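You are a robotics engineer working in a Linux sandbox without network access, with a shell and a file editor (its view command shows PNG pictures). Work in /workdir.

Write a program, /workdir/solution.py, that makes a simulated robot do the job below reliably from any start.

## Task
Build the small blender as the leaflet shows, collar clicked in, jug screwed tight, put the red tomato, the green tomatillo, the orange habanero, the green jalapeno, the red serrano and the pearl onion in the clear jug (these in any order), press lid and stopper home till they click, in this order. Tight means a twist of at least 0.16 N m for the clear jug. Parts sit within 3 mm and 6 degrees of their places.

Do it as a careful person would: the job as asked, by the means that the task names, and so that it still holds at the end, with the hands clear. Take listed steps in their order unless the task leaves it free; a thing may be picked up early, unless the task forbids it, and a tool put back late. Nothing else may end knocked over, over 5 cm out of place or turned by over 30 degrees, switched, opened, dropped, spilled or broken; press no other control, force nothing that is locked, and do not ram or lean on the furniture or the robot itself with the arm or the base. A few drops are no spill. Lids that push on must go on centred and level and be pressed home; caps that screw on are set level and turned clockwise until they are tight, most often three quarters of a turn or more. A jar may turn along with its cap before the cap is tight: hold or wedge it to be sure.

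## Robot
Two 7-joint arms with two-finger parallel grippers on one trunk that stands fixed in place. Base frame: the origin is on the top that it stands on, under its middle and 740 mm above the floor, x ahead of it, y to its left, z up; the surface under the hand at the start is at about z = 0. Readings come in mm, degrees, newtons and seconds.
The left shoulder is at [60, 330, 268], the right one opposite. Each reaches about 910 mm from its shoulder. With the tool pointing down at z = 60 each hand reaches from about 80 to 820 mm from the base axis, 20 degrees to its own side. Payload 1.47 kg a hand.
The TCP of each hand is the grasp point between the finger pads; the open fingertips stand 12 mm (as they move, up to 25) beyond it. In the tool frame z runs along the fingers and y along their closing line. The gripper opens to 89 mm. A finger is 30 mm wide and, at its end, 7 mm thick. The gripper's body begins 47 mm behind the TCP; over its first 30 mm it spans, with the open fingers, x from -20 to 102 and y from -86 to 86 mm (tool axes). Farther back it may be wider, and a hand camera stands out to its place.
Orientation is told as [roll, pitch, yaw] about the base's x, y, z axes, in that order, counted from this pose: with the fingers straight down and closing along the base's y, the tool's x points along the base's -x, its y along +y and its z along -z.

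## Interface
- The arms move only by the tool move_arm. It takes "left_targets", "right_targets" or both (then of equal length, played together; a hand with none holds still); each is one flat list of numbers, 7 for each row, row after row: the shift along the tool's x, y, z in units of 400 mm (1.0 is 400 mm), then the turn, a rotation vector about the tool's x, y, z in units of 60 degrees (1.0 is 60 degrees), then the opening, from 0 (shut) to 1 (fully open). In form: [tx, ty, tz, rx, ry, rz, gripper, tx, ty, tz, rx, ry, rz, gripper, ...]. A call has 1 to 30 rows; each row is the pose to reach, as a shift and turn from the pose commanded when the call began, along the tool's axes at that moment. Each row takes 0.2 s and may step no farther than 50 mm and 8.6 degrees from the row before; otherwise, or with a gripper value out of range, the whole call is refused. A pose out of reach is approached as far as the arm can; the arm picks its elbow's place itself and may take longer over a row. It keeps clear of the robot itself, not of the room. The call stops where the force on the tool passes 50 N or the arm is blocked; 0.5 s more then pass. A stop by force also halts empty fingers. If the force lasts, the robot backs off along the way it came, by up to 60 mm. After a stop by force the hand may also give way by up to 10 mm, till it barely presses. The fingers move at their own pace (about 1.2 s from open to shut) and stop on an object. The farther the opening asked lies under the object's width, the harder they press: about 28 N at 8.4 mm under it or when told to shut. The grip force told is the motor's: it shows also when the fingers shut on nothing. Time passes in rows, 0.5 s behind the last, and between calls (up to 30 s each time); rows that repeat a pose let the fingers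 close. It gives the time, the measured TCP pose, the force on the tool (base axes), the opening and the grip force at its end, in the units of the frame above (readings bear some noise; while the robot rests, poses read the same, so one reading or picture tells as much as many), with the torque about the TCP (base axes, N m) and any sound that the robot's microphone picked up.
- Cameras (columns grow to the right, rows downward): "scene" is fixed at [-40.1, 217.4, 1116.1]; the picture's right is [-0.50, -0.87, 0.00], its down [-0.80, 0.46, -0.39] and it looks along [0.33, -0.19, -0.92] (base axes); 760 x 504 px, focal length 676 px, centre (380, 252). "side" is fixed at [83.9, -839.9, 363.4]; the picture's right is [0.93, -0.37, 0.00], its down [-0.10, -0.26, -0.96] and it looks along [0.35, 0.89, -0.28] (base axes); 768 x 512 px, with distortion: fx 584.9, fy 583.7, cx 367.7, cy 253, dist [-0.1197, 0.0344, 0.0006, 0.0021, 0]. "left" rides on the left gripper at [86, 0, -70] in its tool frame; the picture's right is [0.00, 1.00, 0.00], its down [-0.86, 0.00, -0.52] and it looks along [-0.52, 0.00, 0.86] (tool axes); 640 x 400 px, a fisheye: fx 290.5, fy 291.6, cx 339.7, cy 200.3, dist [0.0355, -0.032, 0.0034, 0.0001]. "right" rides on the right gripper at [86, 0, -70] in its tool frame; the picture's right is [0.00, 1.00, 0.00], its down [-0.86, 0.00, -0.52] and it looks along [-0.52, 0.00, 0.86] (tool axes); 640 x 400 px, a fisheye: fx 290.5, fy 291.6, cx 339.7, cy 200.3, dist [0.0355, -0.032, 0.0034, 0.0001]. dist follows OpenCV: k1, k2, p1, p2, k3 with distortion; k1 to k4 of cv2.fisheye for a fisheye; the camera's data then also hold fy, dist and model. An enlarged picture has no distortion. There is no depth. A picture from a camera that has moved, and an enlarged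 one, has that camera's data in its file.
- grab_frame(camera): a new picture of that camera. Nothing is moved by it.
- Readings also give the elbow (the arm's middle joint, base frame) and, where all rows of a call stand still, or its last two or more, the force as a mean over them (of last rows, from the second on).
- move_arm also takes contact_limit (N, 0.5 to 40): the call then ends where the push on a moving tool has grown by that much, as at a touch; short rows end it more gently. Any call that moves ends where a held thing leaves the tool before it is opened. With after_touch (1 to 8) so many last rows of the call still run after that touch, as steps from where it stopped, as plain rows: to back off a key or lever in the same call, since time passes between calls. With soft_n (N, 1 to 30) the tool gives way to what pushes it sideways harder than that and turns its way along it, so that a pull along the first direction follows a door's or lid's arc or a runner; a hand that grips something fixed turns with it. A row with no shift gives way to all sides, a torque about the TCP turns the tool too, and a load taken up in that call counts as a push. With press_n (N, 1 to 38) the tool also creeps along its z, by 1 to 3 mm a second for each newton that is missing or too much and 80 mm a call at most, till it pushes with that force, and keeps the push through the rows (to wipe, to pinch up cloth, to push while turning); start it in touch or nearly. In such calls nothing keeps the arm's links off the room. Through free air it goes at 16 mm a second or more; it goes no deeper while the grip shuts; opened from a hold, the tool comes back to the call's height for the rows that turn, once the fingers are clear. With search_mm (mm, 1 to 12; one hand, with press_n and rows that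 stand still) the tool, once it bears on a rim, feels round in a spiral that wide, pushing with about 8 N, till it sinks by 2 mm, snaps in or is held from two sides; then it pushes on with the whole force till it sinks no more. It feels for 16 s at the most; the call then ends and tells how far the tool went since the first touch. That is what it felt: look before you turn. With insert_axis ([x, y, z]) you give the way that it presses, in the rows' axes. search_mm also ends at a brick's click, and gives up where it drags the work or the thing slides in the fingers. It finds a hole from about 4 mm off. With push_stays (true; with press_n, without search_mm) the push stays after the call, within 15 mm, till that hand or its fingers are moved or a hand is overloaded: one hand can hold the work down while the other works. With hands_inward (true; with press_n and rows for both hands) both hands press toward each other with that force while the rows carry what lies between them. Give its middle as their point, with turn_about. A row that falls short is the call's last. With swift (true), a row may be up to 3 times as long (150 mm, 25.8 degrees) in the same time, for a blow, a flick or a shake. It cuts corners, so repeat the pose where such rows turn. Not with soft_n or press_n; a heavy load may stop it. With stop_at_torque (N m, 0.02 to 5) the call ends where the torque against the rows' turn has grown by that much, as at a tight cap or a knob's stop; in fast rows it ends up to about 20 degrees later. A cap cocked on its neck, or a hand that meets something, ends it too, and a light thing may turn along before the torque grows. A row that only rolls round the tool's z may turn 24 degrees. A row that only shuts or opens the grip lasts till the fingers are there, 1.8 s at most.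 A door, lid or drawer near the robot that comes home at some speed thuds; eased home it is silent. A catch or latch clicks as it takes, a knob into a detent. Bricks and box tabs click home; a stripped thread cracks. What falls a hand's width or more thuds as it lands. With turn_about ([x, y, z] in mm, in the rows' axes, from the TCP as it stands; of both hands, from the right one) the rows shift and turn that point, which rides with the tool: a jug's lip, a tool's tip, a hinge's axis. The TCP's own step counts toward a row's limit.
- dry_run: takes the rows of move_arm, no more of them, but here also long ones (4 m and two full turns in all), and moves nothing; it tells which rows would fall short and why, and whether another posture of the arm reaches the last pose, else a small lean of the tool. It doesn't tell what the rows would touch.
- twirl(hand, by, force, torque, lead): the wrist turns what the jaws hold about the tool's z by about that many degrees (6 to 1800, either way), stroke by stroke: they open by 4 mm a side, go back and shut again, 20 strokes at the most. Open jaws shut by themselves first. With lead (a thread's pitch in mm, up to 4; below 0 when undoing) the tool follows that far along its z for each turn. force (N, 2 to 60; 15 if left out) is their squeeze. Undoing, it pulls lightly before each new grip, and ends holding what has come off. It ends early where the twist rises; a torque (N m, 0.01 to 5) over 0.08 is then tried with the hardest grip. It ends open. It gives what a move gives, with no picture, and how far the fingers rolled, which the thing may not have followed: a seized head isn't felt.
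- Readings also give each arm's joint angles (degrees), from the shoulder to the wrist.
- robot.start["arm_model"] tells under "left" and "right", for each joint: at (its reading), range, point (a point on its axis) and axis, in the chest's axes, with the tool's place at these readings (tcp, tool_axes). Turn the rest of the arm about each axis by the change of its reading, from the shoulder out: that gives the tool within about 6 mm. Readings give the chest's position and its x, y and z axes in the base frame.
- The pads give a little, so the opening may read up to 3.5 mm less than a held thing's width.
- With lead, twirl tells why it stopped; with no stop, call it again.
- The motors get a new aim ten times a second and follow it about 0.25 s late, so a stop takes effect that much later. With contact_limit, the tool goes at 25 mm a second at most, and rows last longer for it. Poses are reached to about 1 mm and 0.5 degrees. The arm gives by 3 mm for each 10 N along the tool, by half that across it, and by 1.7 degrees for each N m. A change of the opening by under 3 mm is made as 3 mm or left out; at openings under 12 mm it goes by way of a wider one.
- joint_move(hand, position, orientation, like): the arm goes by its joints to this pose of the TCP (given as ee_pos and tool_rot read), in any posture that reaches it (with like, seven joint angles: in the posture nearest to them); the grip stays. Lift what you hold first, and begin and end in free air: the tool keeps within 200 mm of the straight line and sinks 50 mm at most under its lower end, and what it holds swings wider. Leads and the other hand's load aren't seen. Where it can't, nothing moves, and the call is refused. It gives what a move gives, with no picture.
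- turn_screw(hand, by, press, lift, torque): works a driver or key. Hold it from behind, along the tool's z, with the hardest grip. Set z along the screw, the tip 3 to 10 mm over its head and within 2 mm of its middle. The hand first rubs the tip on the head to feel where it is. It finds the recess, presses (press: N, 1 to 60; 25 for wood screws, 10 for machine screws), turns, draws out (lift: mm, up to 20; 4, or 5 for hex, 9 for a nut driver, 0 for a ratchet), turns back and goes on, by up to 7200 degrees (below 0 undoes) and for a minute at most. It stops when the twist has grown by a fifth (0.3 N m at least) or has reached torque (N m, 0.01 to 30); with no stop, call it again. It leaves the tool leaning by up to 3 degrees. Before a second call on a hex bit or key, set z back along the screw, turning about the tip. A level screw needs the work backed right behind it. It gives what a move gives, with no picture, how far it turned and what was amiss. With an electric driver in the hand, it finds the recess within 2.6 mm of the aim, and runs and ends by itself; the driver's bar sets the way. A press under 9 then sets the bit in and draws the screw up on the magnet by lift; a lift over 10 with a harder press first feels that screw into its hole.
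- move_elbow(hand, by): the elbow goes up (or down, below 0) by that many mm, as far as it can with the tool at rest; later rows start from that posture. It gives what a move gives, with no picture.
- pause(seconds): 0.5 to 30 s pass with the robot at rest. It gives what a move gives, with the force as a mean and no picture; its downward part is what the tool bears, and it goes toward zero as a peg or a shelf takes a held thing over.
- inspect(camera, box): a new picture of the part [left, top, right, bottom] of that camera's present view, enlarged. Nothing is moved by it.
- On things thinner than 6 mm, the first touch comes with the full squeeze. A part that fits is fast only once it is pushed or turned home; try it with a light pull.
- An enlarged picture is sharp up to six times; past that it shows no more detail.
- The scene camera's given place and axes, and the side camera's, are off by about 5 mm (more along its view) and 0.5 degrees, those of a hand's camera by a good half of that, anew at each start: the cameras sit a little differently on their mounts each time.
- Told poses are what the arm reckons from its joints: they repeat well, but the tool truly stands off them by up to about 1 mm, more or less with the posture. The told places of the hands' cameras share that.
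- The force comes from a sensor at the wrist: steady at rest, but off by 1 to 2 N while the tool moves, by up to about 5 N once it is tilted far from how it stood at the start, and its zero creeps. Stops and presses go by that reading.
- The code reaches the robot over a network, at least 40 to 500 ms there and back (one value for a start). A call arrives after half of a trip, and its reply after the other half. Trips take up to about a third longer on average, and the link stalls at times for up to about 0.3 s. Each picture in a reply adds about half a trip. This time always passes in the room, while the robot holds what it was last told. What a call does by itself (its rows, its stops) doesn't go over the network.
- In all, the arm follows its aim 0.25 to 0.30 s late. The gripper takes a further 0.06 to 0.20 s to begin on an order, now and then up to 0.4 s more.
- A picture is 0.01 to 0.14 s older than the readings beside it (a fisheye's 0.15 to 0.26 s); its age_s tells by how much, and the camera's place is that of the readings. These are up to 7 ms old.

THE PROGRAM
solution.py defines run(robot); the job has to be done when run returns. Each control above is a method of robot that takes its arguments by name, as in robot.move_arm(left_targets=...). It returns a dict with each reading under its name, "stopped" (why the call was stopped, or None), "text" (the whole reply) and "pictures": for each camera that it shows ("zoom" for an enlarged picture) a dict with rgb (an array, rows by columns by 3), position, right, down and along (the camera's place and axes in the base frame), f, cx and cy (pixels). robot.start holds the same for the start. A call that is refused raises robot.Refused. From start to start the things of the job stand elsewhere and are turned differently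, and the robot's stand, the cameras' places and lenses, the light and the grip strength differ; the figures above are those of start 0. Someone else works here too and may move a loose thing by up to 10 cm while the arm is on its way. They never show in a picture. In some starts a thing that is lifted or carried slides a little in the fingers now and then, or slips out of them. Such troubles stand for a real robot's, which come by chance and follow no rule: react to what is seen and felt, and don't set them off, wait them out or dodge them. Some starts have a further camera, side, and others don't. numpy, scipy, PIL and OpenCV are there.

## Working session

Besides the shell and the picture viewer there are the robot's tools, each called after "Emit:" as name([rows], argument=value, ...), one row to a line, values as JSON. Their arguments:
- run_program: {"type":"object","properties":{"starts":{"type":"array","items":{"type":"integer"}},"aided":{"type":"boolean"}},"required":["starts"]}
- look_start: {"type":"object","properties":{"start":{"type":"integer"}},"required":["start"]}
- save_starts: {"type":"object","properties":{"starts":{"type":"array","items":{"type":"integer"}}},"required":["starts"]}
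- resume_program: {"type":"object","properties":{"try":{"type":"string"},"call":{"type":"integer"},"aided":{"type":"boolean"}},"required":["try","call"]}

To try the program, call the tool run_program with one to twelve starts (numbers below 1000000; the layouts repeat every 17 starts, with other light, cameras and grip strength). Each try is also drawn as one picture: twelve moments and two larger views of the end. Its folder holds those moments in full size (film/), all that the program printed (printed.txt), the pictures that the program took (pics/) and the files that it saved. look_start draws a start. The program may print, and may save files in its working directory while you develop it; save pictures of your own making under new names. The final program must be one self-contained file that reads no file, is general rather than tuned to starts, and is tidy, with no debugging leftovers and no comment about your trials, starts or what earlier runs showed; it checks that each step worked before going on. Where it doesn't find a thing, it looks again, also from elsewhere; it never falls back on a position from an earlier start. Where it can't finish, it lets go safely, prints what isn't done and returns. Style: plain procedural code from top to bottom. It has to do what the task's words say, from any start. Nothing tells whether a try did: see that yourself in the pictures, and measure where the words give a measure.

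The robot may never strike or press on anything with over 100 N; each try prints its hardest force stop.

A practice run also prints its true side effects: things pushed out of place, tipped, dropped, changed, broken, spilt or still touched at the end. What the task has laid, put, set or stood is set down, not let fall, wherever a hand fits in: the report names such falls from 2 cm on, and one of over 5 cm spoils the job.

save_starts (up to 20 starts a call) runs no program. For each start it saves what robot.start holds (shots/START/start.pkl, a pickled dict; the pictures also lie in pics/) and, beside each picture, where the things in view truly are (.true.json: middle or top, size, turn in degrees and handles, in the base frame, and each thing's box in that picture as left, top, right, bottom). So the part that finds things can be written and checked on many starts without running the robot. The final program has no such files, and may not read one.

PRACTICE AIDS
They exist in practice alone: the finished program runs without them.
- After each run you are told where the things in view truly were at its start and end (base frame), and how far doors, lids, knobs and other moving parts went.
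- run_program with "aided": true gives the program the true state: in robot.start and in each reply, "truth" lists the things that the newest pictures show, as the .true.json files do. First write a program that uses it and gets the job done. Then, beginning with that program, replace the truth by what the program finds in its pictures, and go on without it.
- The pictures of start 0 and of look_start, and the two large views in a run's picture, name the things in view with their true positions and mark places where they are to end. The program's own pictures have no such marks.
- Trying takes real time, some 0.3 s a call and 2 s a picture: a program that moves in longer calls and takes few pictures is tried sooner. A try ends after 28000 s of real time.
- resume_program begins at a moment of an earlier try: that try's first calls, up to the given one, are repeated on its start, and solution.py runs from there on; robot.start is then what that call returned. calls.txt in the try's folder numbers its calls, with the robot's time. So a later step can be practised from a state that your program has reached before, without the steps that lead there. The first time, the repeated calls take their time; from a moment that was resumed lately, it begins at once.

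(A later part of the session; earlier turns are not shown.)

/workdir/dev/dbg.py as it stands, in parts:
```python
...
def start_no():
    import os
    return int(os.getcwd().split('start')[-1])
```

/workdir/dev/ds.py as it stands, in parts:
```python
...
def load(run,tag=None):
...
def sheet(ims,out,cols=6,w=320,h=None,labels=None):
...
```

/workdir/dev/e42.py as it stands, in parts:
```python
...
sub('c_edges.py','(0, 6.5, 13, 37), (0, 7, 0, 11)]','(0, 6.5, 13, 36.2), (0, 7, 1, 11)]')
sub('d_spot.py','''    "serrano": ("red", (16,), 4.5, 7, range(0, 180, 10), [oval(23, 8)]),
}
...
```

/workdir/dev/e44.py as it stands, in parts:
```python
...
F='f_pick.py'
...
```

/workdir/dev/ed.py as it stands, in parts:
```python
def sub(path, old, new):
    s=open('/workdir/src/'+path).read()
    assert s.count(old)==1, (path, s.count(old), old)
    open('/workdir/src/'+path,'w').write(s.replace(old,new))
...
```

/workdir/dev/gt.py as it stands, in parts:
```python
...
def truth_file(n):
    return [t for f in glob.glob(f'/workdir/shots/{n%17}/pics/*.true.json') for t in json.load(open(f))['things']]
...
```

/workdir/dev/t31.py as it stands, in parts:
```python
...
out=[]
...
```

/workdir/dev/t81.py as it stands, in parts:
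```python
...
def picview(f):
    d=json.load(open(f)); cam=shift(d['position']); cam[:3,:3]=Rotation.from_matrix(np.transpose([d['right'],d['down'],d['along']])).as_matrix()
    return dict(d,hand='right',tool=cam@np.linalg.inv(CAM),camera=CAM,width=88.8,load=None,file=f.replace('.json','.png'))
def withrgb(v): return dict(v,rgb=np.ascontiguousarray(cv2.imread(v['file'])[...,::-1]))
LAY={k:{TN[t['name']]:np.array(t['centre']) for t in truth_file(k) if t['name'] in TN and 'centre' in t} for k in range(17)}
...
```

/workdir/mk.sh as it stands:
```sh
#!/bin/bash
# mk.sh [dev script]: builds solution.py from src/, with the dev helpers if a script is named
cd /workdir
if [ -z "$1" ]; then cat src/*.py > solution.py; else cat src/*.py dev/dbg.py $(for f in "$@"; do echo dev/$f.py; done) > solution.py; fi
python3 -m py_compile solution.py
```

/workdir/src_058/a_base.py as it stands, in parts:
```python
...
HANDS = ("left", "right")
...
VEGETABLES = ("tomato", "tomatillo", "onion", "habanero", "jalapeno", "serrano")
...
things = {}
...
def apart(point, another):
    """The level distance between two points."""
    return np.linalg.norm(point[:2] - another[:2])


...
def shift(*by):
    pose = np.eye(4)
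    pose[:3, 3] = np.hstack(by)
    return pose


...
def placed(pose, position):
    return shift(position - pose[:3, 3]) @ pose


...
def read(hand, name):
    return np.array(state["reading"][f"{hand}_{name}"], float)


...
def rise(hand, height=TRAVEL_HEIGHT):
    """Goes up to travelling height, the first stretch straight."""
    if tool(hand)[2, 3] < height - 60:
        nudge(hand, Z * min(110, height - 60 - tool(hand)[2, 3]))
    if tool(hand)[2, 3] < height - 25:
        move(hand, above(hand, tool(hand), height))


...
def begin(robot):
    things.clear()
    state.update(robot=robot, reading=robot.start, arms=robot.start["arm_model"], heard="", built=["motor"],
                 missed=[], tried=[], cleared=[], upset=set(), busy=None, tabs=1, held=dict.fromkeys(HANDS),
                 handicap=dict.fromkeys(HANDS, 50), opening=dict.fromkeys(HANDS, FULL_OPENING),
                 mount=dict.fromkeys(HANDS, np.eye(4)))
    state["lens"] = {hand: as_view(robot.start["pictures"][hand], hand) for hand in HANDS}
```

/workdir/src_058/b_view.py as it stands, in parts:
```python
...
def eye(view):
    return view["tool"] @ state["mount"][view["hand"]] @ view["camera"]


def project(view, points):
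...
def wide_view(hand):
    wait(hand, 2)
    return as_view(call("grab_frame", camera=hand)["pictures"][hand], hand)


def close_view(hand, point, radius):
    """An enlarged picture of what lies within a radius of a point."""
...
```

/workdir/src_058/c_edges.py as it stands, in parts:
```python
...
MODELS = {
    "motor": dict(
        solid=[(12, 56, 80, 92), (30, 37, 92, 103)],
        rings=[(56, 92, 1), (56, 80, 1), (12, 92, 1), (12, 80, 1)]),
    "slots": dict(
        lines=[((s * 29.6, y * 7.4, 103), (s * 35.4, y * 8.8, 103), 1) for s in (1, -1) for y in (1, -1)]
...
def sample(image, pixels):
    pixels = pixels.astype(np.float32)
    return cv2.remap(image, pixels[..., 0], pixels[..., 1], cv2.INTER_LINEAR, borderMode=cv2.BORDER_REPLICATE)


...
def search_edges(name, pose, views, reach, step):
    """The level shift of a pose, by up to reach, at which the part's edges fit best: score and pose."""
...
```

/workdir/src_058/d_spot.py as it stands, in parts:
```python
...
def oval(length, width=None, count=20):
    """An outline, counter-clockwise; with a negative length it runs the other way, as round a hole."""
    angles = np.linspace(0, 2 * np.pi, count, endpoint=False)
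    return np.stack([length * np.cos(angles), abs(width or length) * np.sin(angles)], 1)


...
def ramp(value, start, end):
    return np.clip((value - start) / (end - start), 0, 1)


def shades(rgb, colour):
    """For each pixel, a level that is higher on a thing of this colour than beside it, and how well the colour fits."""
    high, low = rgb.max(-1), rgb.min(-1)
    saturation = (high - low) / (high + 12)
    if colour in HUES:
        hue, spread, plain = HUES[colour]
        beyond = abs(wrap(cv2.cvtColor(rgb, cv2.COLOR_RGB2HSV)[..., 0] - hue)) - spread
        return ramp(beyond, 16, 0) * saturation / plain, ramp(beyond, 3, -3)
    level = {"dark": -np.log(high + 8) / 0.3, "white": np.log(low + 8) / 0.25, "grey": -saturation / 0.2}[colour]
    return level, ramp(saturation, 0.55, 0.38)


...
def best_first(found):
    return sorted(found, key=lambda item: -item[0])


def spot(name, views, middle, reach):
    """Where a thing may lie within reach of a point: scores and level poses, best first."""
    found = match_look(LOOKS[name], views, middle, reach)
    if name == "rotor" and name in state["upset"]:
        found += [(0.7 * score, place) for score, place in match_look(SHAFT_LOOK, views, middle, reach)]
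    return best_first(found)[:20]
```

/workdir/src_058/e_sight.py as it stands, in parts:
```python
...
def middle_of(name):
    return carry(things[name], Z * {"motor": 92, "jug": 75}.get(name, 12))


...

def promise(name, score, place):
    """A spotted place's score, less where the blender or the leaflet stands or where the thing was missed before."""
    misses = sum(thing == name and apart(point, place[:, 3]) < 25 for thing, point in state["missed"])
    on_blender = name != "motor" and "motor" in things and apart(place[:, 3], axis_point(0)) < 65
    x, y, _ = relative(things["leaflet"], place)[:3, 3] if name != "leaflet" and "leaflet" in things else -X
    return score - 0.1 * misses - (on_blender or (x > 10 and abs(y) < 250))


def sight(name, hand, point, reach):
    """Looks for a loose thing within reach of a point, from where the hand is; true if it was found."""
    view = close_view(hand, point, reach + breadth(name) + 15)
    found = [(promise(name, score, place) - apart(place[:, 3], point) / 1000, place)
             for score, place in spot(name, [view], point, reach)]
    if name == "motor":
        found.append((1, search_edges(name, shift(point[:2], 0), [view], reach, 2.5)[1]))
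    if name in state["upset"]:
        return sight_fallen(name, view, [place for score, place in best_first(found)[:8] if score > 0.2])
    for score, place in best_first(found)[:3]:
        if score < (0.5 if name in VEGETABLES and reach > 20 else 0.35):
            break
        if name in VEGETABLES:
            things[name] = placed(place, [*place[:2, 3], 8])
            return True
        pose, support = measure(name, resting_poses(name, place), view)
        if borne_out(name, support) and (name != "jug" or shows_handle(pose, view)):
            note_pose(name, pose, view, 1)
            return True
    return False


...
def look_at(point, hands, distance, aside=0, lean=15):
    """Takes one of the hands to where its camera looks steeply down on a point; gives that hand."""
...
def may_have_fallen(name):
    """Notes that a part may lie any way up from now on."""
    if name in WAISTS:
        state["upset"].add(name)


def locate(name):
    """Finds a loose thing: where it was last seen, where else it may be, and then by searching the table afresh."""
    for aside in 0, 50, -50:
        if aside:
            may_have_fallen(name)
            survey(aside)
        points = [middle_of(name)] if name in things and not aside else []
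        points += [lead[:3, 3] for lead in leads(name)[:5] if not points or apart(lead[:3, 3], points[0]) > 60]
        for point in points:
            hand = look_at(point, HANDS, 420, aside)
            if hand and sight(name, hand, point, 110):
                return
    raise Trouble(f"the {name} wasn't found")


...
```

```bash
cd /workdir && cat > dev/t83.py <<'E'
exec(open('/workdir/dev/t81.py').read().split("if __name")[0])
R=pickle.load(open('/workdir/my/vegR.pkl','rb'))
r=sorted([x for x in R if x[0]=='onion' and not x[1]],key=lambda x:x[3])[:12]
r+=sorted([x for x in R if x[0]=='onion' and x[1]],key=lambda x:-x[4])[:2]+sorted([x for x in R if x[0]=='tomato'],key=lambda x:x[3])[:2]+sorted([x for x in R if x[0]=='tomatillo'],key=lambda x:x[3])[:2]
sheet([cv2.imread(x[7])[...,::-1] for x in r],'on.png',6,260,labels=[f"{x[2]} {x[3]:.2f} {x[4]:.2f}" for x in r])
b=np.array([(x[5][2]-x[5][0])/(x[5].max()+12) for x in R if x[0]=='onion']); print(np.percentile(b,[0,5,50,95,100]))
E
python dev/t83.py
```

```text
[-0.3  -0.25 -0.12 -0.    0.04]
```

View /workdir/my/on.png

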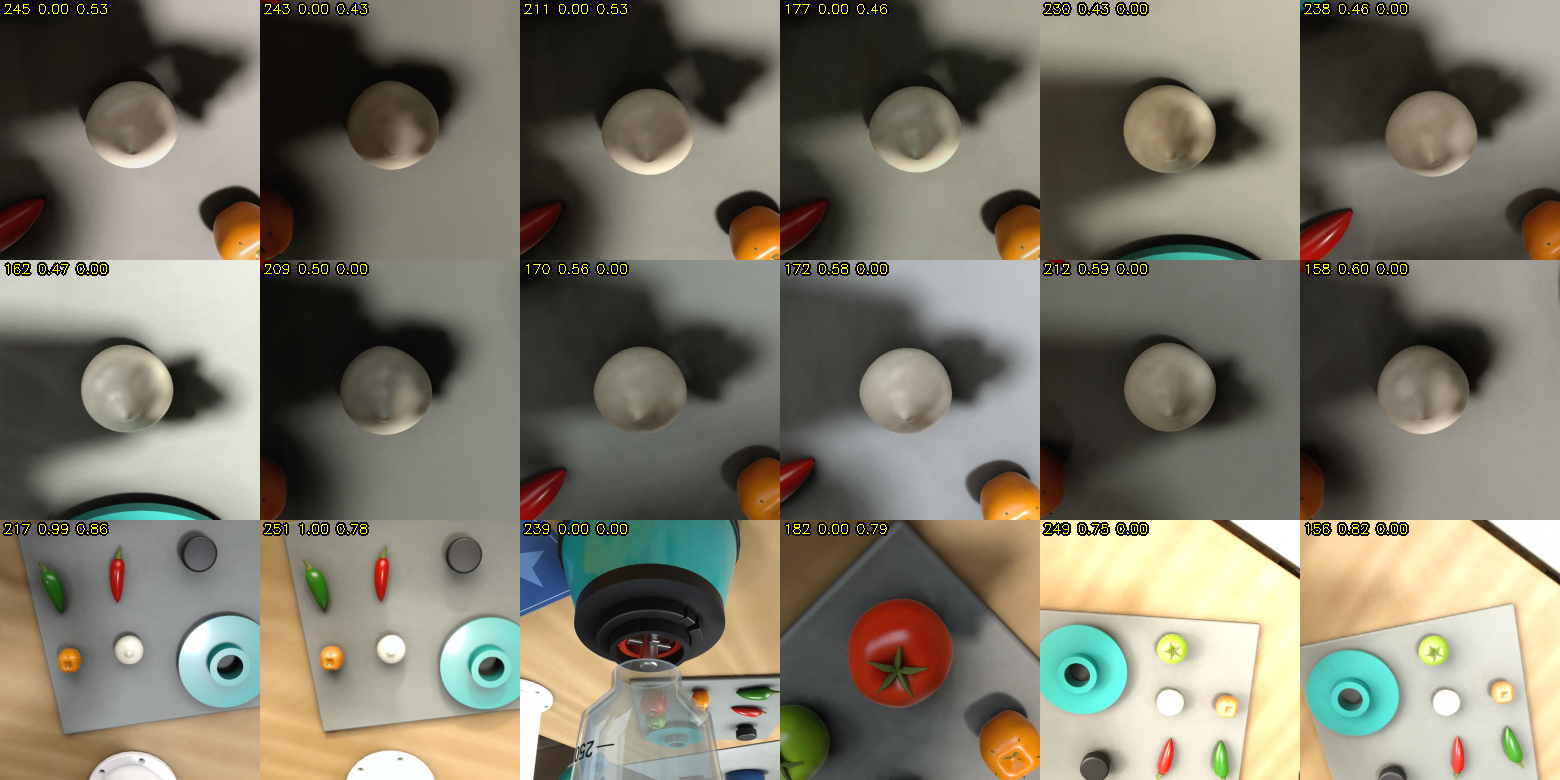

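```bash
cd /workdir && sed -n 1,175p src/c_edges.py
```

```text
# ---------------------------------------------------------------- measuring parts by their edges

# solid: rings of material that hide what lies behind them (inner and outer radius, foot, top).
# rings: circular edges (radius, height, weight). walls: cones whose outline shows (radius and
# height at both ends, weight). lines: straight edges (both ends, weight).
MODELS = {
    "motor": dict(
        solid=[(12, 56, 80, 92), (30, 37, 92, 103)],
        rings=[(56, 92, 1), (56, 80, 1), (12, 92, 1), (12, 80, 1)]),
    "slots": dict(
        lines=[((s * 29.6, y * 7.4, 103), (s * 35.4, y * 8.8, 103), 1) for s in (1, -1) for y in (1, -1)]
        + [((x, -4.5, 103), (x, 4.5, 103), -0.7) for x in (-37, -30, 30, 37)]),
    "collar": dict(
        solid=[(9.9, 29, 0, 4), (25, 29, 0, 20)],
        rings=[(29, 20, 1), (29, 0, 0.5), (25, 20, 1), (9.9, 4, 1), (9.9, 0, 0.5)],
        walls=[(29, 8, 29, 20, 1)]),
    "tab left": dict(
        solid=[(0, 29, 0, 20)],
        lines=[((s * 30.5, s * 4.5, 7), (s * 37.5, s * 4.5, 7), 1) for s in (1, -1)]),
    "tab right": dict(
        solid=[(0, 29, 0, 20)],
        lines=[((s * 30.5, s * -4.5, 7), (s * 37.5, s * -4.5, 7), 1) for s in (1, -1)]),
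    "tab end": dict(
        solid=[(0, 29, 0, 20)],
        lines=[((s * 38, -4, 7), (s * 38, 4, 7), 1) for s in (1, -1)]),
    "rotor": dict(
        solid=[(0, 24, 11, 13), (0, 6, 13, 36.2), (0, 7, 1, 11)],
        rings=[(24.1, 13, 1), (24.1, 11, 0.3), (7, 1, 1), (7, 10.8, 1), (6, 36.2, 0.7)],
        walls=[(6.5, 22, 6.5, 35, 1), (7, 2, 7, 10, 1)]),
    "gasket": dict(
        solid=[(18.7, 24, 0, 4)],
        rings=[(24, 4, 1), (24, 0, 1), (18.7, 4, 1), (18.7, 0, 1)]),
    "ribs": dict(
        solid=[(18.7, 24, 0, 4)],
        lines=[((x, -26, 0), (x, 26, 0), 1) for x in (-14, -8, 8, 14)]),
    "lid": dict(
        solid=[(15, 57, 10, 13), (15, 23, 13, 28)],
        rings=[(57, 13, 1), (23, 28, 1), (15, 28, 1)]),
    "stopper": dict(
        solid=[(0, 18.6, 9.4, 22.3), (0, 14.6, 2.4, 9.4), (0, 12.4, 0, 2.4)],
        rings=[(18.6, 22.3, 1), (18.9, 9.4, 1), (14.6, 2.4, 1), (12.4, 0, 1)],
        walls=[(19, 11, 19, 21, 1), (14.6, 3, 14.6, 9, 1)]),
    "jug's foot": dict(
        solid=[(21.7, 24.1, 0, 11)],
        rings=[(24.1, 0, 1), (21.7, 0, 0.7)],
        walls=[(24.1, 1, 24.1, 11, 2), (24.6, 14, 38.6, 29, 1)]),
    "jug": dict(
        rings=[(53.3, 149.3, 1), (24.1, 0, 1)],
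        walls=[(42.8, 33, 53.2, 147, 1), (24.6, 14, 38.6, 29, 1), (24.1, 1, 24.1, 11, 1)],
        tubes=[((60, 0, 56), (78, 0, 59), 7.2, 1), ((87, 0, 75), (89, 0, 118), 7.2, 1),
               ((64, 0, 134), (78, 0, 134), 7.2, 1)]),
}


def blender_model():
    """The edges of the blender as far as it is built, in the motor's frame."""
    plate = [(56, 92, 1), (56, 80, 1)]
    if "collar" not in state["built"]:
        return MODELS["motor"]
    if "jug" not in state["built"]:
        return dict(solid=MODELS["motor"]["solid"] + [(25, 29, 92, 112)], rings=[(29, 112, 1), (25, 112, 1)] + plate)
    solid = [(0, 56, 80, 92), (0, 32, 92, 128), (0, 42, 128, 170), (0, 46, 170, 210), (0, 49, 210, 245)]
    rim = things["jug"][2, 3] + 150
    top = [(53.3, rim, 1), (50.6, rim, 1)]
    if "lid" in state["built"]:
        solid, top = solid + [(0, 57, 256, 259), (15, 23, 259, 274)], [(57, 259, 1), (23, 274, 1), (15, 274, 1)]
    return dict(solid=solid, rings=top + plate, walls=[(42.8, rim - 117, 53.2, rim - 3, 1)])


def model_edges(name, viewer):
    """Points along a part's edges as seen from a place in its frame: points, tangents, weights."""
    model = MODELS[name]
    chains, lines = [], list(model.get("lines", []))
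    for radius, height, weight in model.get("rings", []):
        angles = np.linspace(0, 2 * np.pi, int(24 + 2 * radius), endpoint=False)
        cos, sin = np.cos(angles), np.sin(angles)
        chains.append(np.stack(np.broadcast_arrays(radius * cos, radius * sin, height, -sin, cos, 0, weight), 1))
    for r0, z0, r1, z1, weight in model.get("walls", []):
        share = (r0 + (r1 - r0) * (viewer[2] - z0) / (z1 - z0)) / np.hypot(*viewer[:2])
        for side in (1, -1) if abs(share) < 0.9 else ():
            spin = turn(Z, bearing(viewer) + side * np.degrees(np.arccos(share)))
            lines.append((*carry(spin, [(r0, 0, z0), (r1, 0, z1)]), weight))
    for start, end, radius, weight in model.get("tubes", []):
        aside = radius * unit(np.cross(np.subtract(end, start), viewer - start))
        lines += [(start + side * aside, end + side * aside, weight) for side in (1, -1)]
    for start, end, weight in lines:
        along = np.subtract(end, start)
        points = np.linspace(start, end, int(4 + np.linalg.norm(along) / 3))
        chains.append(np.hstack([points, np.tile([*unit(along), weight], (len(points), 1))]))
    table = np.vstack(chains)
    return table[:, :3], table[:, 3:6], table[:, 6]


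def visible_edges(name, pose, view):
    """The part's edges, with weight zero where the part itself, the fingers or their load hide them."""
    viewer = relative(pose, eye(view))[:3, 3]
    points, tangents, weights = model_edges(name, viewer)
    rays = points[:, None] + unit(viewer - points)[:, None] * np.geomspace(0.5, 110, 28)[:, None]
    radius, height = np.hypot(rays[..., 0], rays[..., 1]), rays[..., 2]
    hidden = np.zeros(radius.shape, bool)
    for inner, outer, foot, top in MODELS[name].get("solid", []):
        hidden |= (radius > inner + 0.02) & (radius < outer - 0.02) & (height > foot + 0.02) & (height < top - 0.02)
    x, y, z = np.moveaxis(carry(relative(view["tool"], pose), rays), -1, 0)
    out, back = abs(y) - view["width"] / 2, tip_reach(view["width"]) - z
    hidden |= (abs(x) < 16.5) & (back > -1) & (out > -0.5) & (out < 9 + 0.25 * back)
    hidden = hidden.any(1)
    if view.get("load") and view["load"][0] not in (name, "jug", "gasket"):
        frame = relative(view["tool"] @ view["load"][1], pose)
        ends, start = carry(frame, points), carry(frame, viewer)
        for _, radius, *levels in BULK[view["load"][0]]:
            for level in levels:
                share = (level - start[2]) / (ends[:, 2:] - start[2])
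                crossings = start + share * (ends - start)
                hidden |= (share[:, 0] < 1) & (np.linalg.norm(crossings[:, :2], axis=1) < radius + 1)
    return points, tangents, weights * ~hidden


def sample(image, pixels):
    pixels = pixels.astype(np.float32)
    return cv2.remap(image, pixels[..., 0], pixels[..., 1], cv2.INTER_LINEAR, borderMode=cv2.BORDER_REPLICATE)


def softened(view, blur):
    if blur not in view:
        view[blur] = cv2.GaussianBlur(np.log(view["rgb"].astype(np.float32) + 14), (0, 0), blur)
    return view[blur]


def in_picture(view, pose, points, tangents):
    """Pixels of edge points, the directions across the edges, and pixels per mm there."""
    pixels = project(view, carry(pose, points))
    along = project(view, carry(pose, points + 0.1 * tangents)) - pixels
    scale = view["f"] / np.linalg.norm(carry(pose, points) - eye(view)[:3, 3], axis=1)
    inside = ((pixels > 4) & (pixels < np.array(view["rgb"].shape[1::-1]) - 5)).all(1)
    return pixels, unit(along[:, ::-1] * [1, -1] + 1e-9), scale, inside


def contrast(view, pixels, across, blur):
    """How plain an edge is at each pixel, from 0 to 1; the first axis runs along the edges."""
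    image = softened(view, blur)
    step = sample(image, pixels + across * blur) - sample(image, pixels - across * blur)
    return np.linalg.norm(ndimage.uniform_filter1d(step, 3, axis=0), axis=-1)


def match_edges(name, pose, view, reach):
    """Finds the picture's edge next to each edge point of the part, up to reach mm away."""
    points, tangents, weights = visible_edges(name, pose, view)
    pixels, across, scale, inside = in_picture(view, pose, points, tangents)
    span = max(3, int(reach * np.median(scale)))
    offsets = np.arange(-span - 1, span + 2)
    strength = contrast(view, pixels[:, None] + across[:, None] * offsets[:, None], across[:, None], 1.3)
    before, here, after = strength[:, :-2], strength[:, 1:-1], strength[:, 2:]
    appeal = (here >= before) * (here >= after) * here / (here + 0.15) * np.exp(-(offsets[1:-1] / span) ** 2)
    best = np.arange(len(points)), appeal.argmax(1)
    bend = np.maximum(2 * here[best] - before[best] - after[best], 1e-6)
    offset = offsets[1:-1][best[1]] + np.clip((after[best] - before[best]) / (2 * bend), -0.5, 0.5)
    plain = (appeal[best] > 0) * here[best] ** 2 / (here[best] ** 2 + 0.08 ** 2)
    goal, near = pixels + across * offset[:, None], np.maximum(0.35, 1.2 / scale)
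    return points, goal, across / scale[:, None], weights * inside, plain, near


def small_move(values):
    return shift(values[:3]) @ turn(values[3:])


def fit_edges(name, pose, views, spread, reach=2.5):
    """Refines a part's pose, which may be off by spread along and about the part's axes.

    Gives the pose and the share of the part's edges that the pictures bear out.
    """
    middle = shift(0, 0, MODELS[name]["rings"][0][1])
    values, firmness = np.zeros(6), np.array(spread, float) ** -2
```

```bash
cd /workdir && cat > dev/t84.py <<'E'
exec(open('/workdir/dev/t81.py').read().split("if __name")[0])
from multiprocessing import Pool
V=pickle.load(open('/workdir/my/veg.pkl','rb'))
def one(v):
    v=withrgb(v); n,c=v['name'],v['c']
    f=spot(n,[v],c,110 if v['far'] else 15)
    f=best_first((s-apart(p[:,3],c)/1000,p) for s,p in f)
    return n,v['far'],v['start'],(apart(f[0][1][:,3],c) if f else 99),[(round(float(s),2),(p[:2,3]-c[:2]).round()) for s,p in f[:3]]
with Pool(2) as p: R=p.map(one,V,20)
for n in VEGETABLES:
  for far in (True,False):
    r=[x for x in R if x[0]==n and x[1]==far]
    print(n,far,np.percentile([x[3] for x in r],[50,75,90,97,100]))
print([(x[2],x[4][1]) for x in R if x[0]=='onion' and x[1] and len(x[4])>1 and x[4][1][0]>0.3])
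E
python dev/t84.py; grep -h "sight onion" runs/05[0-6]*/log.txt | awk '{print $7,$8,$9,$10}' | tail -60 | tr '\n' ';'
```

```text
tomato True [ 4.    4.    5.66  8.94 99.  ]
tomato False [ 4.    4.    5.66  8.08 16.97]
tomatillo True [4.   4.   5.66 5.66 8.94]
tomatillo False [4.   4.   5.66 5.66 8.  ]
onion True [  3.33   4.37   4.71   7.45 107.5 ]
onion False [ 3.33  4.71  7.45 13.74 13.74]
habanero True [3.33 4.71 5.89 7.45 7.45]
habanero False [ 3.33  4.71  4.71  7.45 10.54]
jalapeno True [ 3.    4.24  6.71  6.76 10.82]
jalapeno False [3.   4.24 6.71 7.22 9.49]
serrano True [3.   4.24 6.71 9.49 9.49]
serrano False [ 3.    4.24  4.24 14.09 99.  ]
[(253, (0.39, array([-110.,  -33.]))), (252, (0.45, array([110.,  23.]))), (251, (0.71, array([ 27., -73.]))), (250, (0.45, array([67., 80.]))), (249, (0.32, array([-87., -10.]))), (248, (0.42, array([110.,  57.]))), (247, (0.49, array([13., 97.]))), (246, (0.42, array([-37., 107.]))), (245, (0.49, array([110.,  63.]))), (244, (0.45, array([-47.,  90.]))), (243, (0.38, array([-73.,  90.]))), (242, (0.52, array([ 37., 100.]))), (241, (0.43, array([100., -23.]))), (240, (0.4, array([-77.,  33.]))), (239, (0.47, array([-100.,  -13.]))), (238, (0.47, array([-110.,  100.]))), (237, (0.42, array([53., 63.]))), (236, (0.34, array([-43.,  10.]))), (235, (0.44, array([103.,  20.]))), (234, (0.45, array([ 0., 90.]))), (233, (0.42, array([73., 80.]))), (232, (0.39, array([-87.,  -7.]))), (231, (0.48, array([110.,  53.]))), (230, (0.51, array([10., 97.]))), (229, (0.4, array([80., 57.]))), (226, (0.64, array([  -3., -110.]))), (223, (0.36, array([87., 20.]))), (222, (0.42, array([87., 53.]))), (221, (0.47, array([ 77., -10.]))), (220, (0.5, array([53., 67.]))), (219, (0.47, array([-53.,  70.]))), (218, (0.35, array([37., 23.]))), (217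, (0.77, array([ 30., -77.]))), (216, (0.45, array([-107., -110.]))), (206, (0.45, array([-70.,  43.]))), (172, (0.39, array([110.,  47.]))), (215, (0.42, array([-90., -10.]))), (214, (0.41, array([-80.,  33.]))), (213, (0.47, array([ 87., -33.]))), (212, (0.46, array([-33., -90.]))), (211, (0.5, array([110.,  60.]))), (210, (0.46, array([-43.,  87.]))), (209, (0.39, array([50., 73.]))), (208, (0.54, array([47., 97.]))), (207, (0.44, array([110., -13.]))), (205, (0.41, array([-40., -93.]))), (204, (0.47, array([-110.,  103.]))), (55, (0.52, array([ 43., 103.]))), (190, (0.47, array([110., -17.]))), (186, (0.5, array([47., 67.]))), (184, (0.41, array([-110.,   50.]))), (182, (0.44, array([63., 87.]))), (177, (0.46, array([110.,  67.]))), (174, (0.51, array([40., 97.]))), (170, (0.49, array([107.,  70.]))), (164, (0.39, array([57., 90.]))), (158, (0.4, array([47., 73.]))), (156, (0.35, array([110., -23.]))), (28, (0.36, array([100., -50.]))), (168, (0.42, array([-63.,  63.]))), (166, (0.53, array([ 0., 87.]))), (163, (0.4, array([-80., -23.]))), (162, (0.5, array([ 13., 100.]))), (161, (0.43, array([70., 57.]))), (159, (0.48, array([-47.,  87.]))), (154, (0.46, array([73., 57.])))]
err [-0.33 0. -0.5;err [-0.33 3.33 -0.5;err [-1.33 0.33 -0.5;err [ 2. 0.33;err [ 0.67 -2.33;err [ 4. -2.33;err [-3. -2.33 -0.5;err [ 3.67 -2.33;err [ 2. -1.33;err [ 2. -1.33;err [ 0.67 -2.33;err [ 4. -2.33;err [ 2. -0.67;err [ 2. -0.67;err [-1. -2.33 -0.5;err [ 2.33 7.67;err [ 0.67 -1.33;err [ 4. -1.33;err [-2. -3. -0.5];err [ 1.33 0.33;err [ 1. -1.;err [ 4.33 2.33;err [ 0.67 2.;err [ 4. 15.33;err [-0.33 1. -0.5;err [-0.33 1. -0.5;err [-3.33 1. -0.5;err [ 3.33 1.;err [-1. -6.33 -0.5;err [ 2.33 0.33;err [-3. -2.67 -0.5;err [ 0.33 -2.67;err [ 2. 2.67;err [ 2. 2.67;err [ 1. -1.;err [ 4.33 2.33;err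 [-1. -1.67 -0.5;err [ 2.33 1.67;err [ 2.33 -1.67;err [ 5.67 -1.67;err [ 0. 1.;err [ 3.33 1.;err [ 0.33 -2.33;err [ 3.67 -2.33;err [-1. 0.33 -0.5;err [ 2.33 3.67;err [ 2. -1.33;err [ 2. -1.33;err [-3. -2.67 -0.5;err [ 0.33 -2.67;err [ 1.33 0.33;err [ 4.67 0.33;err [ 1.67 -1.;err [ 1.67 -1.;err [-1. 2.67 -0.5;err [ 2.33 2.67;err [ 2.33 1.;err [ 5.67 1.;err [-0.67 0.67 -0.5;err [ 2.67 -2.67;
```

```bash
cd /workdir && sed -n 175,230p src/c_edges.py; cat dev/ed.py; grep -n "in MODELS" src/*.py
```

```text
    def moved(values):
        return pose @ middle @ small_move(values) @ np.linalg.inv(middle)

    def misses(values):
        return np.hstack([((project(view, carry(moved(values), points)) - goal) * across).sum(1)
                          for view, (points, goal, across, *_) in zip(views, matches)])

    for width in np.geomspace(reach, reach / 4, 7):
        matches = [match_edges(name, moved(values), view, width) for view in views]
        weights, plain, near = np.hstack([match[3:] for match in matches])
        miss = misses(values)
        slopes = np.transpose([misses(values + 0.01 * step) - miss for step in np.eye(6)]) / 0.01
        change = np.zeros(6)
        for tolerance in np.geomspace(width, width / 3, 5):
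            trust = 2 * weights * plain / (1 + ((miss + slopes @ change) / tolerance) ** 2) ** 2
            change = -np.linalg.solve(slopes.T * trust @ slopes + np.diag(firmness),
                                      slopes.T * trust @ miss + values * firmness)
        values = values + change
    return moved(values), np.sum(weights * plain * (abs(misses(values)) < near)) / (weights.sum() + 5)


def search_edges(name, pose, views, reach, step):
    """The level shift of a pose, by up to reach, at which the part's edges fit best: score and pose."""
    grid = np.arange(-reach, reach + step / 2, step)
    shifts, scores = np.stack(np.broadcast_arrays(grid[:, None], grid, 0), -1).reshape(-1, 3), 0
    for view in views:
        points, tangents, weights = visible_edges(name, pose, view)
        pixels, across, scale, inside = in_picture(view, pose, points, tangents)
        pixels = project(view, carry(pose, points)[:, None] + shifts)
        strength = contrast(view, pixels, across[:, None], max(1, round(0.5 * step * np.median(scale))))
        scores += (weights * inside) @ (strength / (strength + 0.2)) / (abs(weights) @ inside + 5)
    return scores.max(), shift(shifts[scores.argmax()]) @ pose


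def find_slots(name, pose, view):
    """How well a pair of tabs, slots or ribs shows at each degree of half a turn."""
    return np.array([search_edges(name, pose @ turn(Z, yaw), [view], 0, 0.8)[0] for yaw in range(180)])


def solve_mount(views, poses):
    """Sets the camera's seat so that the motor, as measured in each view, stands in one place.

    Gives how far the measurements then lie apart.
    """
    hand, seat = views[0]["hand"], shift(views[0]["camera"][:3, 3])
    seen = [carry(relative(eye(view), pose), 92 * Z) for view, pose in zip(views, poses)]

    def misses(values):
        state["mount"][hand] = seat @ small_move(values) @ np.linalg.inv(seat)
        places = np.array([carry(eye(view), point) for view, point in zip(views, seen)])
        return (places - [*places[:, :2].mean(0), 92]) * [1, 1, 0.4]

    values = optimize.least_squares(
        lambda values: np.hstack([misses(values).ravel() / 0.3, values / [3, 3, 4, 0.2, 0.2, 0.2]]), np.zeros(6)).x
    return abs(misses(values)).max()
def sub(path, old, new):
    s=open('/workdir/src/'+path).read()
    assert s.count(old)==1, (path, s.count(old), old)
    open('/workdir/src/'+path,'w').write(s.replace(old,new))
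def func(path, name, new):
    """replace top-level function by new text"""
    import re
    s=open('/workdir/src/'+path).read()
    a=s.index('\ndef '+name+'(')+1
    m=re.search(r'\n\n\n',s[a:]); b=a+m.start()+1 if m else len(s)
    new=new.strip('\n')
    open('/workdir/src/'+path,'w').write(s[:a]+(new+'\n'+s[b:] if new else s[b+2:]))
src/c_edges.py:103:    for inner, outer, foot, top in MODELS[name].get("solid", []):
src/e_sight.py:17:               for _, outer, *levels in MODELS[name]["solid"] for level in levels)
src/e_sight.py:92:    points = np.vstack([np.linspace(start, end, 3) for start, end, *_ in MODELS["jug"]["tubes"]])
src/e_sight.py:193:        things[name] = resting_poses(name, leads(name)[0])[0] if name in MODELS else leads(name)[0]
```

```bash
cd /workdir && cat > dev/t85.py <<'E'
exec(open('/workdir/dev/t81.py').read().split("if __name")[0])
from multiprocessing import Pool
V=[v for v in pickle.load(open('/workdir/my/veg.pkl','rb')) if v['name']=='onion']
C={'16':([(16,0,1)],1.5),'16.5':([(16.5,0,1)],1.5),'16.5/2.5':([(16.5,0,1)],2.5),'17':([(17,0,1)],1.5),'16+17':([(16,0,1),(17,0,1)],1.5)}
def one(v):
    v=withrgb(v); n,c=v['name'],v['c']; out={}
    f=[p for s,p in spot(n,[v],c,110) if apart(p[:,3],c)>30][:3] if v['far'] else []
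    for k,(rings,step) in C.items():
        MODELS['o']=dict(rings=rings)
        s,p=search_edges('o',placed(eye(v),c+[4,-3,0]),[v],15,step)
        out[k]=s,apart(p[:,3],c),max([search_edges('o',placed(eye(v),q[:3,3]),[v],6,step)[0] for q in f],default=0)
    return v['far'],v['start'],out
with Pool(2) as p: R=p.map(one,V,10)
for far in True,False:
    for k in C:
        r=np.array([x[2][k] for x in R if x[0]==far])
        print(far,k,'score',np.percentile(r[:,0],[0,3,10,50]),'err',np.percentile(r[:,1],[50,90,100]),'false',np.percentile(r[:,2],[50,90,100]))
E
python dev/t85.py
```

```text
True 16 score [0.39 0.59 0.62 0.66] err [2.92 5.6  9.22] false [0.28 0.36 0.41]
True 16.5 score [0.42 0.61 0.63 0.66] err [2.92 5.6  9.22] false [0.28 0.36 0.4 ]
True 16.5/2.5 score [0.39 0.6  0.63 0.66] err [3.16 5.59 8.51] false [0.33 0.41 0.46]
True 17 score [0.41 0.57 0.59 0.63] err [2.92 5.6  9.22] false [0.29 0.37 0.41]
True 16+17 score [0.42 0.61 0.63 0.67] err [2.92 5.6  9.22] false [0.29 0.37 0.41]
False 16 score [0.56 0.58 0.6  0.65] err [3.16 5.89 7.11] false [0. 0. 0.]
False 16.5 score [0.44 0.51 0.55 0.63] err [3.16 5.62 7.11] false [0. 0. 0.]
False 16.5/2.5 score [0.56 0.57 0.59 0.64] err [ 3.35  6.52 13.6 ] false [0. 0. 0.]
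False 17 score [0.39 0.45 0.47 0.58] err [ 3.61  6.41 14.08] false [0. 0. 0.]
False 16+17 score [0.44 0.51 0.53 0.63] err [ 3.16  6.02 15.52] false [0. 0. 0.]
```

```bash
cd /workdir && python - <<'E'
exec(open('dev/ed.py').read())
sub('d_spot.py','''    level = {"dark": -np.log(high + 8) / 0.3, "white": np.log(low + 8) / 0.25, "grey": -saturation / 0.2}[colour]
    return level, ramp(saturation, 0.55, 0.38)
''','''    fits = ramp(saturation, 0.55, 0.38)
    if colour == "white":
        blueness = (rgb[..., 2] - rgb[..., 0]) / (high + 12)
        return np.log(low + 8) / 0.25 + ramp(low, 240, 255), fits * ramp(blueness, 0.18, 0.1)
    return {"dark": -np.log(high + 8) / 0.3, "grey": -saturation / 0.2}[colour], fits
''')
sub('c_edges.py','''    "jug's foot": dict(''','''    "onion's outline": dict(
        rings=[(16, 0, 1)]),
    "jug's foot": dict(''')
E
cat > dev/t86.py <<'E'
exec(open('/workdir/dev/t81.py').read().split("if __name")[0])
from multiprocessing import Pool
d='/workdir/runs/058_start249/pics/'
v=withrgb(picview(d+'532_zoom.json'))
for n in ('onion','habanero','jalapeno','serrano','stopper','lid'):
    c=LAY[249%17][n]; print(n,[(round(float(s),2),round(apart(p[:,3],c))) for s,p in spot(n,[v],c,60)[:3]])
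for f in ('535','542','591','598'):
    v=withrgb(picview(d+f+'_zoom.json')); p,a=np.array(v['position']),np.array(v['along']); c=p+a*(24-p[2])/a[2]
    print(f,[(round(float(s),2),round(apart(p[:,3],c))) for s,p in spot('onion',[v],c,110)[:3]],search_edges("onion's outline",placed(eye(v),c),[v],15,1.5)[0])
V=[v for v in pickle.load(open('/workdir/my/veg.pkl','rb')) if v['far'] and 230<=v['start']<=253 and v['start'] not in (239,249)]
def one(v):
    v=withrgb(v); n,c=v['name'],v['c']; out=[]
    ring=np.median(sample(v['rgb'],project(v,c+np.insert(oval(34),2,-15,axis=1))[None]))
    for target in 215,230,245,260:
        w=dict(v,rgb=np.clip(v['rgb']*(target/ring),0,255).astype(np.uint8))
        out.append(max([s for s,p in spot(n,[w],c,30) if apart(p[:,3],c)<12],default=0))
    return n,out
with Pool(2) as p: R=p.map(one,V,10)
for n in VEGETABLES: r=np.array([x[1] for x in R if x[0]==n]); print(n,'min',r.min(0),'median',np.median(r,0))
E
python dev/t86.py
```

```text
onion [(0.97, 3), (0.36, 83), (0.35, 58)]
habanero [(0.41, 11), (0.34, 83), (0.33, 21)]
jalapeno [(0.92, 3)]
serrano [(0.88, 3)]
stopper [(1.0, 4)]
lid [(0.81, 5)]
535 [] 0.2633480542438624
542 [] 0.26742300929379514
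591 [(0.33, 127)] 0.26267955235404067
598 [] 0.2615401936107178
tomato min [0.56 0.51 0.47 0.4 ] median [0.92 0.85 0.75 0.67]
tomatillo min [0.82 0.76 0.82 0.79] median [0.99 0.97 0.94 0.92]
onion min [0.77 0.64 0.55 0.33] median [1.   1.   0.95 0.64]
habanero min [0.49 0.39 0.44 0.  ] median [0.89 0.76 0.63 0.57]
jalapeno min [0.92 0.9  0.89 0.88] median [0.97 0.96 0.95 0.93]
serrano min [0.95 0.94 0.94 0.93] median [0.98 0.98 0.98 0.97]
```

```bash
cd /workdir && cat > dev/e50.py <<'E'


def run(robot):
    begin(robot)
    lay={TN[t['name']]:np.array(t['centre']) for t in truth_file(start_no()) if t['name'] in TN and 'centre' in t}
    for h in HANDS: rise(h)
    c=lay['habanero']
    for dist in 420,320,240:
        for aside in 0,50,-50:
            h=look_at(c,HANDS,dist,aside)
            if not h: print(dist,aside,'none'); continue
            w=wide_view(h); v=close_view(h,c,140)
            ring=np.median(sample(v['rgb'],project(v,c+np.insert(oval(34),2,-15,axis=1))[None]))
            print(dist,aside,'wide mean %.0f'%w['rgb'].mean(),'board',ring,[(n[:4],round(float(max([s for s,p in spot(n,[v],lay[n],20)],default=0)),2)) for n in VEGETABLES])
E
./mk.sh e50
```

```text
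(no output)
```

Emit:
run_program(starts=[249], aided=true)

```text
start 249: the program ran to its end; ended at 55 s after 47 calls; force stops 0; side effects: none; picture: runs/059_start249/film.png
truly, at the start (base frame, mm): teal motor unit middle [408.0, -264.0, 52.0], turned -68.0 degrees; steel rotor middle [334.0, 159.0, 27.0], turned -43.0 degrees; red gasket middle [282.0, 48.0, 18.0], turned -97.0 degrees; black jug collar middle [451.0, -57.0, 18.0], turned 40.0 degrees; clear jug middle [524.0, 160.0, 43.0], turned -20.0 degrees; red tomato middle [217.0, -727.0, 26.0], turned -112.0 degrees; mini jug top [520.0, 208.0, 50.0], turned -20.0 degrees; green tomatillo middle [280.0, -692.0, 23.0], turned -112.0 degrees; orange habanero middle [184.0, -665.0, 23.0], turned -112.0 degrees; green jalapeno middle [145.0, -595.0, 16.0], turned -54.0 degrees; red serrano middle [207.0, -560.0, 14.0], turned -73.0 degrees; pearl onion middle [246.0, -631.0, 24.0], turned -152.0 degrees; teal jug lid middle [360.0, -609.0, 22.0], turned 28.0 degrees; black lid stopper middle [282.0, -503.0, 20.0], turned 28.0 degrees; yellow prep board middle [365.0, 52.0, 10.0], turned -97.0 degrees; grey prep board middle [266.0, -591.0, 4.0], turned 28.0 degrees
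truly, at the end (base frame, mm): teal motor unit middle [408.0, -264.0, 52.0], turned -68.0 degrees; steel rotor middle [334.0, 159.0, 27.0], turned -43.0 degrees; red gasket middle [282.0, 48.0, 18.0], turned -97.0 degrees; black jug collar middle [451.0, -57.0, 18.0], turned 40.0 degrees; clear jug middle [524.0, 160.0, 43.0], turned -20.0 degrees; red tomato middle [217.0, -727.0, 26.0], turned -112.0 degrees; mini jug top [520.0, 208.0, 50.0], turned -20.0 degrees; green tomatillo middle [280.0, -692.0, 23.0], turned -112.0 degrees; orange habanero middle [184.0, -665.0, 23.0], turned -112.0 degrees; green jalapeno middle [145.0, -595.0, 16.0], turned -54.0 degrees; red serrano middle [207.0, -560.0, 14.0], turned -73.0 degrees; pearl onion middle [246.0, -631.0, 24.0], turned -152.0 degrees; teal jug lid middle [360.0, -609.0, 22.0], turned 28.0 degrees; black lid stopper middle [282.0, -503.0, 20.0], turned 28.0 degrees; grey prep board middle [266.0, -591.0, 4.0], turned 28.0 degrees; striped tortilla cloth middle [330.0, 308.0, 18.0], its own corners [[436.0, 272.0, 4.0], [385.0, 352.0, 7.0], [282.0, 281.0, 8.0], [368.0, 304.0, 22.0]], 19% lying open
420 0 wide mean 140 board 224.5 [('toma', 0.7), ('toma', 0.88), ('onio', 0.82), ('haba', 0.9), ('jala', 0.88), ('serr', 0.93)]
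420 50 wide mean 135 board 255.0 [('toma', 0.62), ('toma', 0.79), ('onio', 0.86), ('haba', 0.45), ('jala', 0.92), ('serr', 0.9)]
420 -50 wide mean 140 board 224.0 [('toma', 0.8), ('toma', 0.99), ('onio', 0.84), ('haba', 0.66), ('jala', 0.94), ('serr', 0.95)]
320 0 wide mean 147 board 200.0 [('toma', 0.75), ('toma', 0.95), ('onio', 0.83), ('haba', 0.91), ('jala', 0.88), ('serr', 0.95)]
320 50 wide mean 147 board 220.0 [('toma', 0.74), ('toma', 0.8), ('onio', 0.85), ('haba', 0.36), ('jala', 0.91), ('serr', 0.94)]
320 -50 wide mean 177 board 227.5 [('toma', 0.71), ('toma', 0.92), ('onio', 0.8), ('haba', 0.65), ('jala', 0.94), ('serr', 0.95)]
240 0 wide mean 151 board 187.5 [('toma', 0.81), ('toma', 0.96), ('onio', 0.86), ('haba', 0.78), ('jala', 0.99), ('serr', 0.93)]
240 50 wide mean 158 board 217.0 [('toma', 0.69), ('toma', 0.89), ('onio', 0.97), ('haba', 0.72), ('jala', 0.91), ('serr', 0.95)]
240 -50 wide mean 176 board 216.5 [('toma', 0.83), ('toma', 0.94), ('onio', 0.74), ('haba', 0.84), ('jala', 0.96), ('serr', 0.96)]
```

```bash
cd /workdir && python - <<'E'
exec(open('dev/ed.py').read())
sub('e_sight.py','''        if name in VEGETABLES:
            things[name] = placed(place, [*place[:2, 3], 8])
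''','''        if name == "onion":
            roundness, place = find_onion_outline(place, view)
            if roundness < 0.45 and score < 0.75:
                continue
        if name in VEGETABLES:
            things[name] = placed(place, [*place[:2, 3], 8])
''')
sub('e_sight.py','''def promise(name''','''def find_onion_outline(place, view):
    """How plainly the onion's outline, which stays crisp under a shadow, shows near a place, and where it does."""
    roundness, pose = search_edges("onion's outline", placed(eye(view), place[:3, 3]), [view], 18, 1.5)
    return roundness, shift(pose[:3, 3])


def promise(name''')
sub('e_sight.py','''    for aside in 0, 50, -50:
        if aside:
            may_have_fallen(name)''','''    for aside, distance in (0, 420), (50, 420), (-50, 420), (-15, 260):
        if aside:
            may_have_fallen(name)''')
sub('e_sight.py','look_at(point, HANDS, 420, aside)','look_at(point, HANDS, distance, aside)')
E
cat > dev/t87.py <<'E'
exec(open('/workdir/dev/t81.py').read().split("if __name")[0])
from multiprocessing import Pool
V=[v for v in pickle.load(open('/workdir/my/veg.pkl','rb')) if v['name']=='onion']
CUR=[0]
def close_view(*a): return CUR[0]
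def one(v):
    CUR[0]=withrgb(v); things.pop('onion',None)
    ok=sight('onion','right',v['c']-[0,0,4],110 if v['far'] else 15)
    return v['far'],v['start'],apart(things['onion'][:,3],v['c']) if ok else 99
# pictures without an onion: far looks at other things
def neg(f):
    v=picview(f); p,a=np.array(v['position']),np.array(v['along'])
    if a[2]>-0.8 or p[2]<330 or not os.path.exists(v['file']): return None
    c=p+a*(20-p[2])/a[2]; CUR[0]=withrgb(v); things.pop('onion',None); s=int(f.split('start')[-1].split('/')[0])
    ok=sight('onion','right',c,110)
    if ok and apart(things['onion'][:,3],LAY[s%17]['onion'])>15: return f,project(CUR[0],middle_of('onion'))
    return 0
with Pool(2) as p:
    R=p.map(one,V,10)
    for far in True,False: print(far,np.percentile([x[2] for x in R if x[0]==far],[50,90,97,100]))
    N=p.map(neg,sorted(glob.glob('/workdir/runs/05[78]*/pics/*_zoom.json')),20)
print(sum(x==0 for x in N)); F=[x for x in N if x]; print(len(F))
ims=[]
for f,px in F[:24]:
    im=np.ascontiguousarray(cv2.imread(f.replace('.json','.png'))[...,::-1]); cv2.circle(im,(int(px[0]),int(px[1])),45,(255,0,255),3); ims.append(im)
if ims: sheet(ims,'on.png',8,200,labels=[f.split('start')[-1] for f,_ in F])
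E
python dev/t87.py
```

```text
True [2.8  5.12 6.18 9.2 ]
False [3.35 5.18 6.59 6.67]
656
304
```

View /workdir/my/on.png

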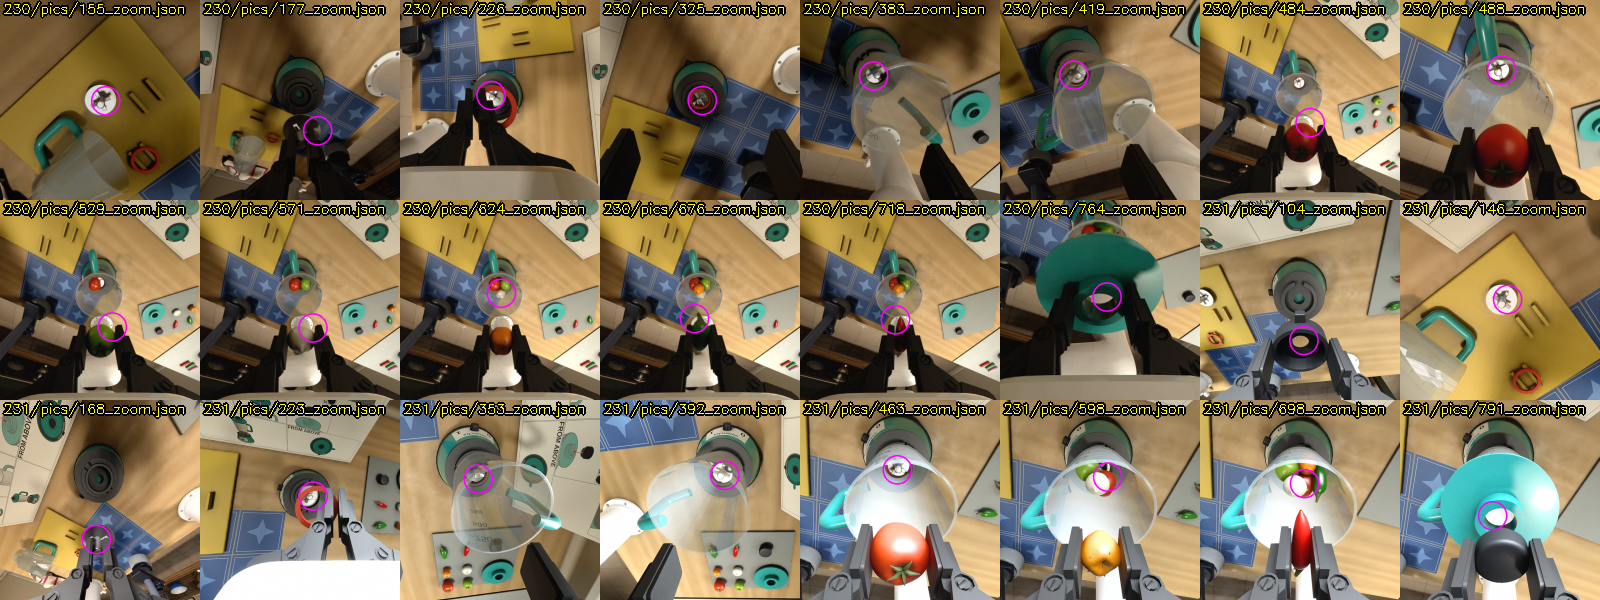

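```bash
cd /workdir && sed -e "s#sorted(glob.glob('/workdir/runs/05\[78\]\*/pics/\*_zoom.json'))#[v['file'].replace('.png','.json') for v in pickle.load(open('/workdir/my/veg.pkl','rb')) if v['far'] and v['name'] in ('habanero','jalapeno','serrano')]#" dev/t87.py > dev/t88.py && python dev/t88.py; ./mk.sh; awk 'length>120' solution.py; python -m pyflakes solution.py 2>&1 | head; diff -r src src_058; md5sum solution.py
```

```text
True [2.8  5.12 6.18 9.2 ]
False [3.35 5.18 6.59 6.67]
196
1
python3.13: No module named pyflakes
diff -r src/c_edges.py src_058/c_edges.py
45,46d44
<     "onion's outline": dict(
<         rings=[(16, 0, 1)]),
diff -r src/d_spot.py src_058/d_spot.py
58,62c58,59
<     fits = ramp(saturation, 0.55, 0.38)
<     if colour == "white":
<         blueness = (rgb[..., 2] - rgb[..., 0]) / (high + 12)
<         return np.log(low + 8) / 0.25 + ramp(low, 240, 255), fits * ramp(blueness, 0.18, 0.1)
<     return {"dark": -np.log(high + 8) / 0.3, "grey": -saturation / 0.2}[colour], fits
---
>     level = {"dark": -np.log(high + 8) / 0.3, "white": np.log(low + 8) / 0.25, "grey": -saturation / 0.2}[colour]
>     return level, ramp(saturation, 0.55, 0.38)
diff -r src/e_sight.py src_058/e_sight.py
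106,111d105
< def find_onion_outline(place, view):
<     """How plainly the onion's outline, which stays crisp under a shadow, shows near a place, and where it does."""
<     roundness, pose = search_edges("onion's outline", placed(eye(view), place[:3, 3]), [view], 18, 1.5)
<     return roundness, shift(pose[:3, 3])
< 
< 
132,135d125
<         if name == "onion":
<             roundness, place = find_onion_outline(place, view)
<             if roundness < 0.45 and score < 0.75:
<                 continue
225c215
<     for aside, distance in (0, 420), (50, 420), (-50, 420), (-15, 260):
---
>     for aside in 0, 50, -50:
232c222
<             hand = look_at(point, HANDS, distance, aside)
---
>             hand = look_at(point, HANDS, 420, aside)
23b2dfb53241f6684ae25ac4d63891c9  solution.py
```

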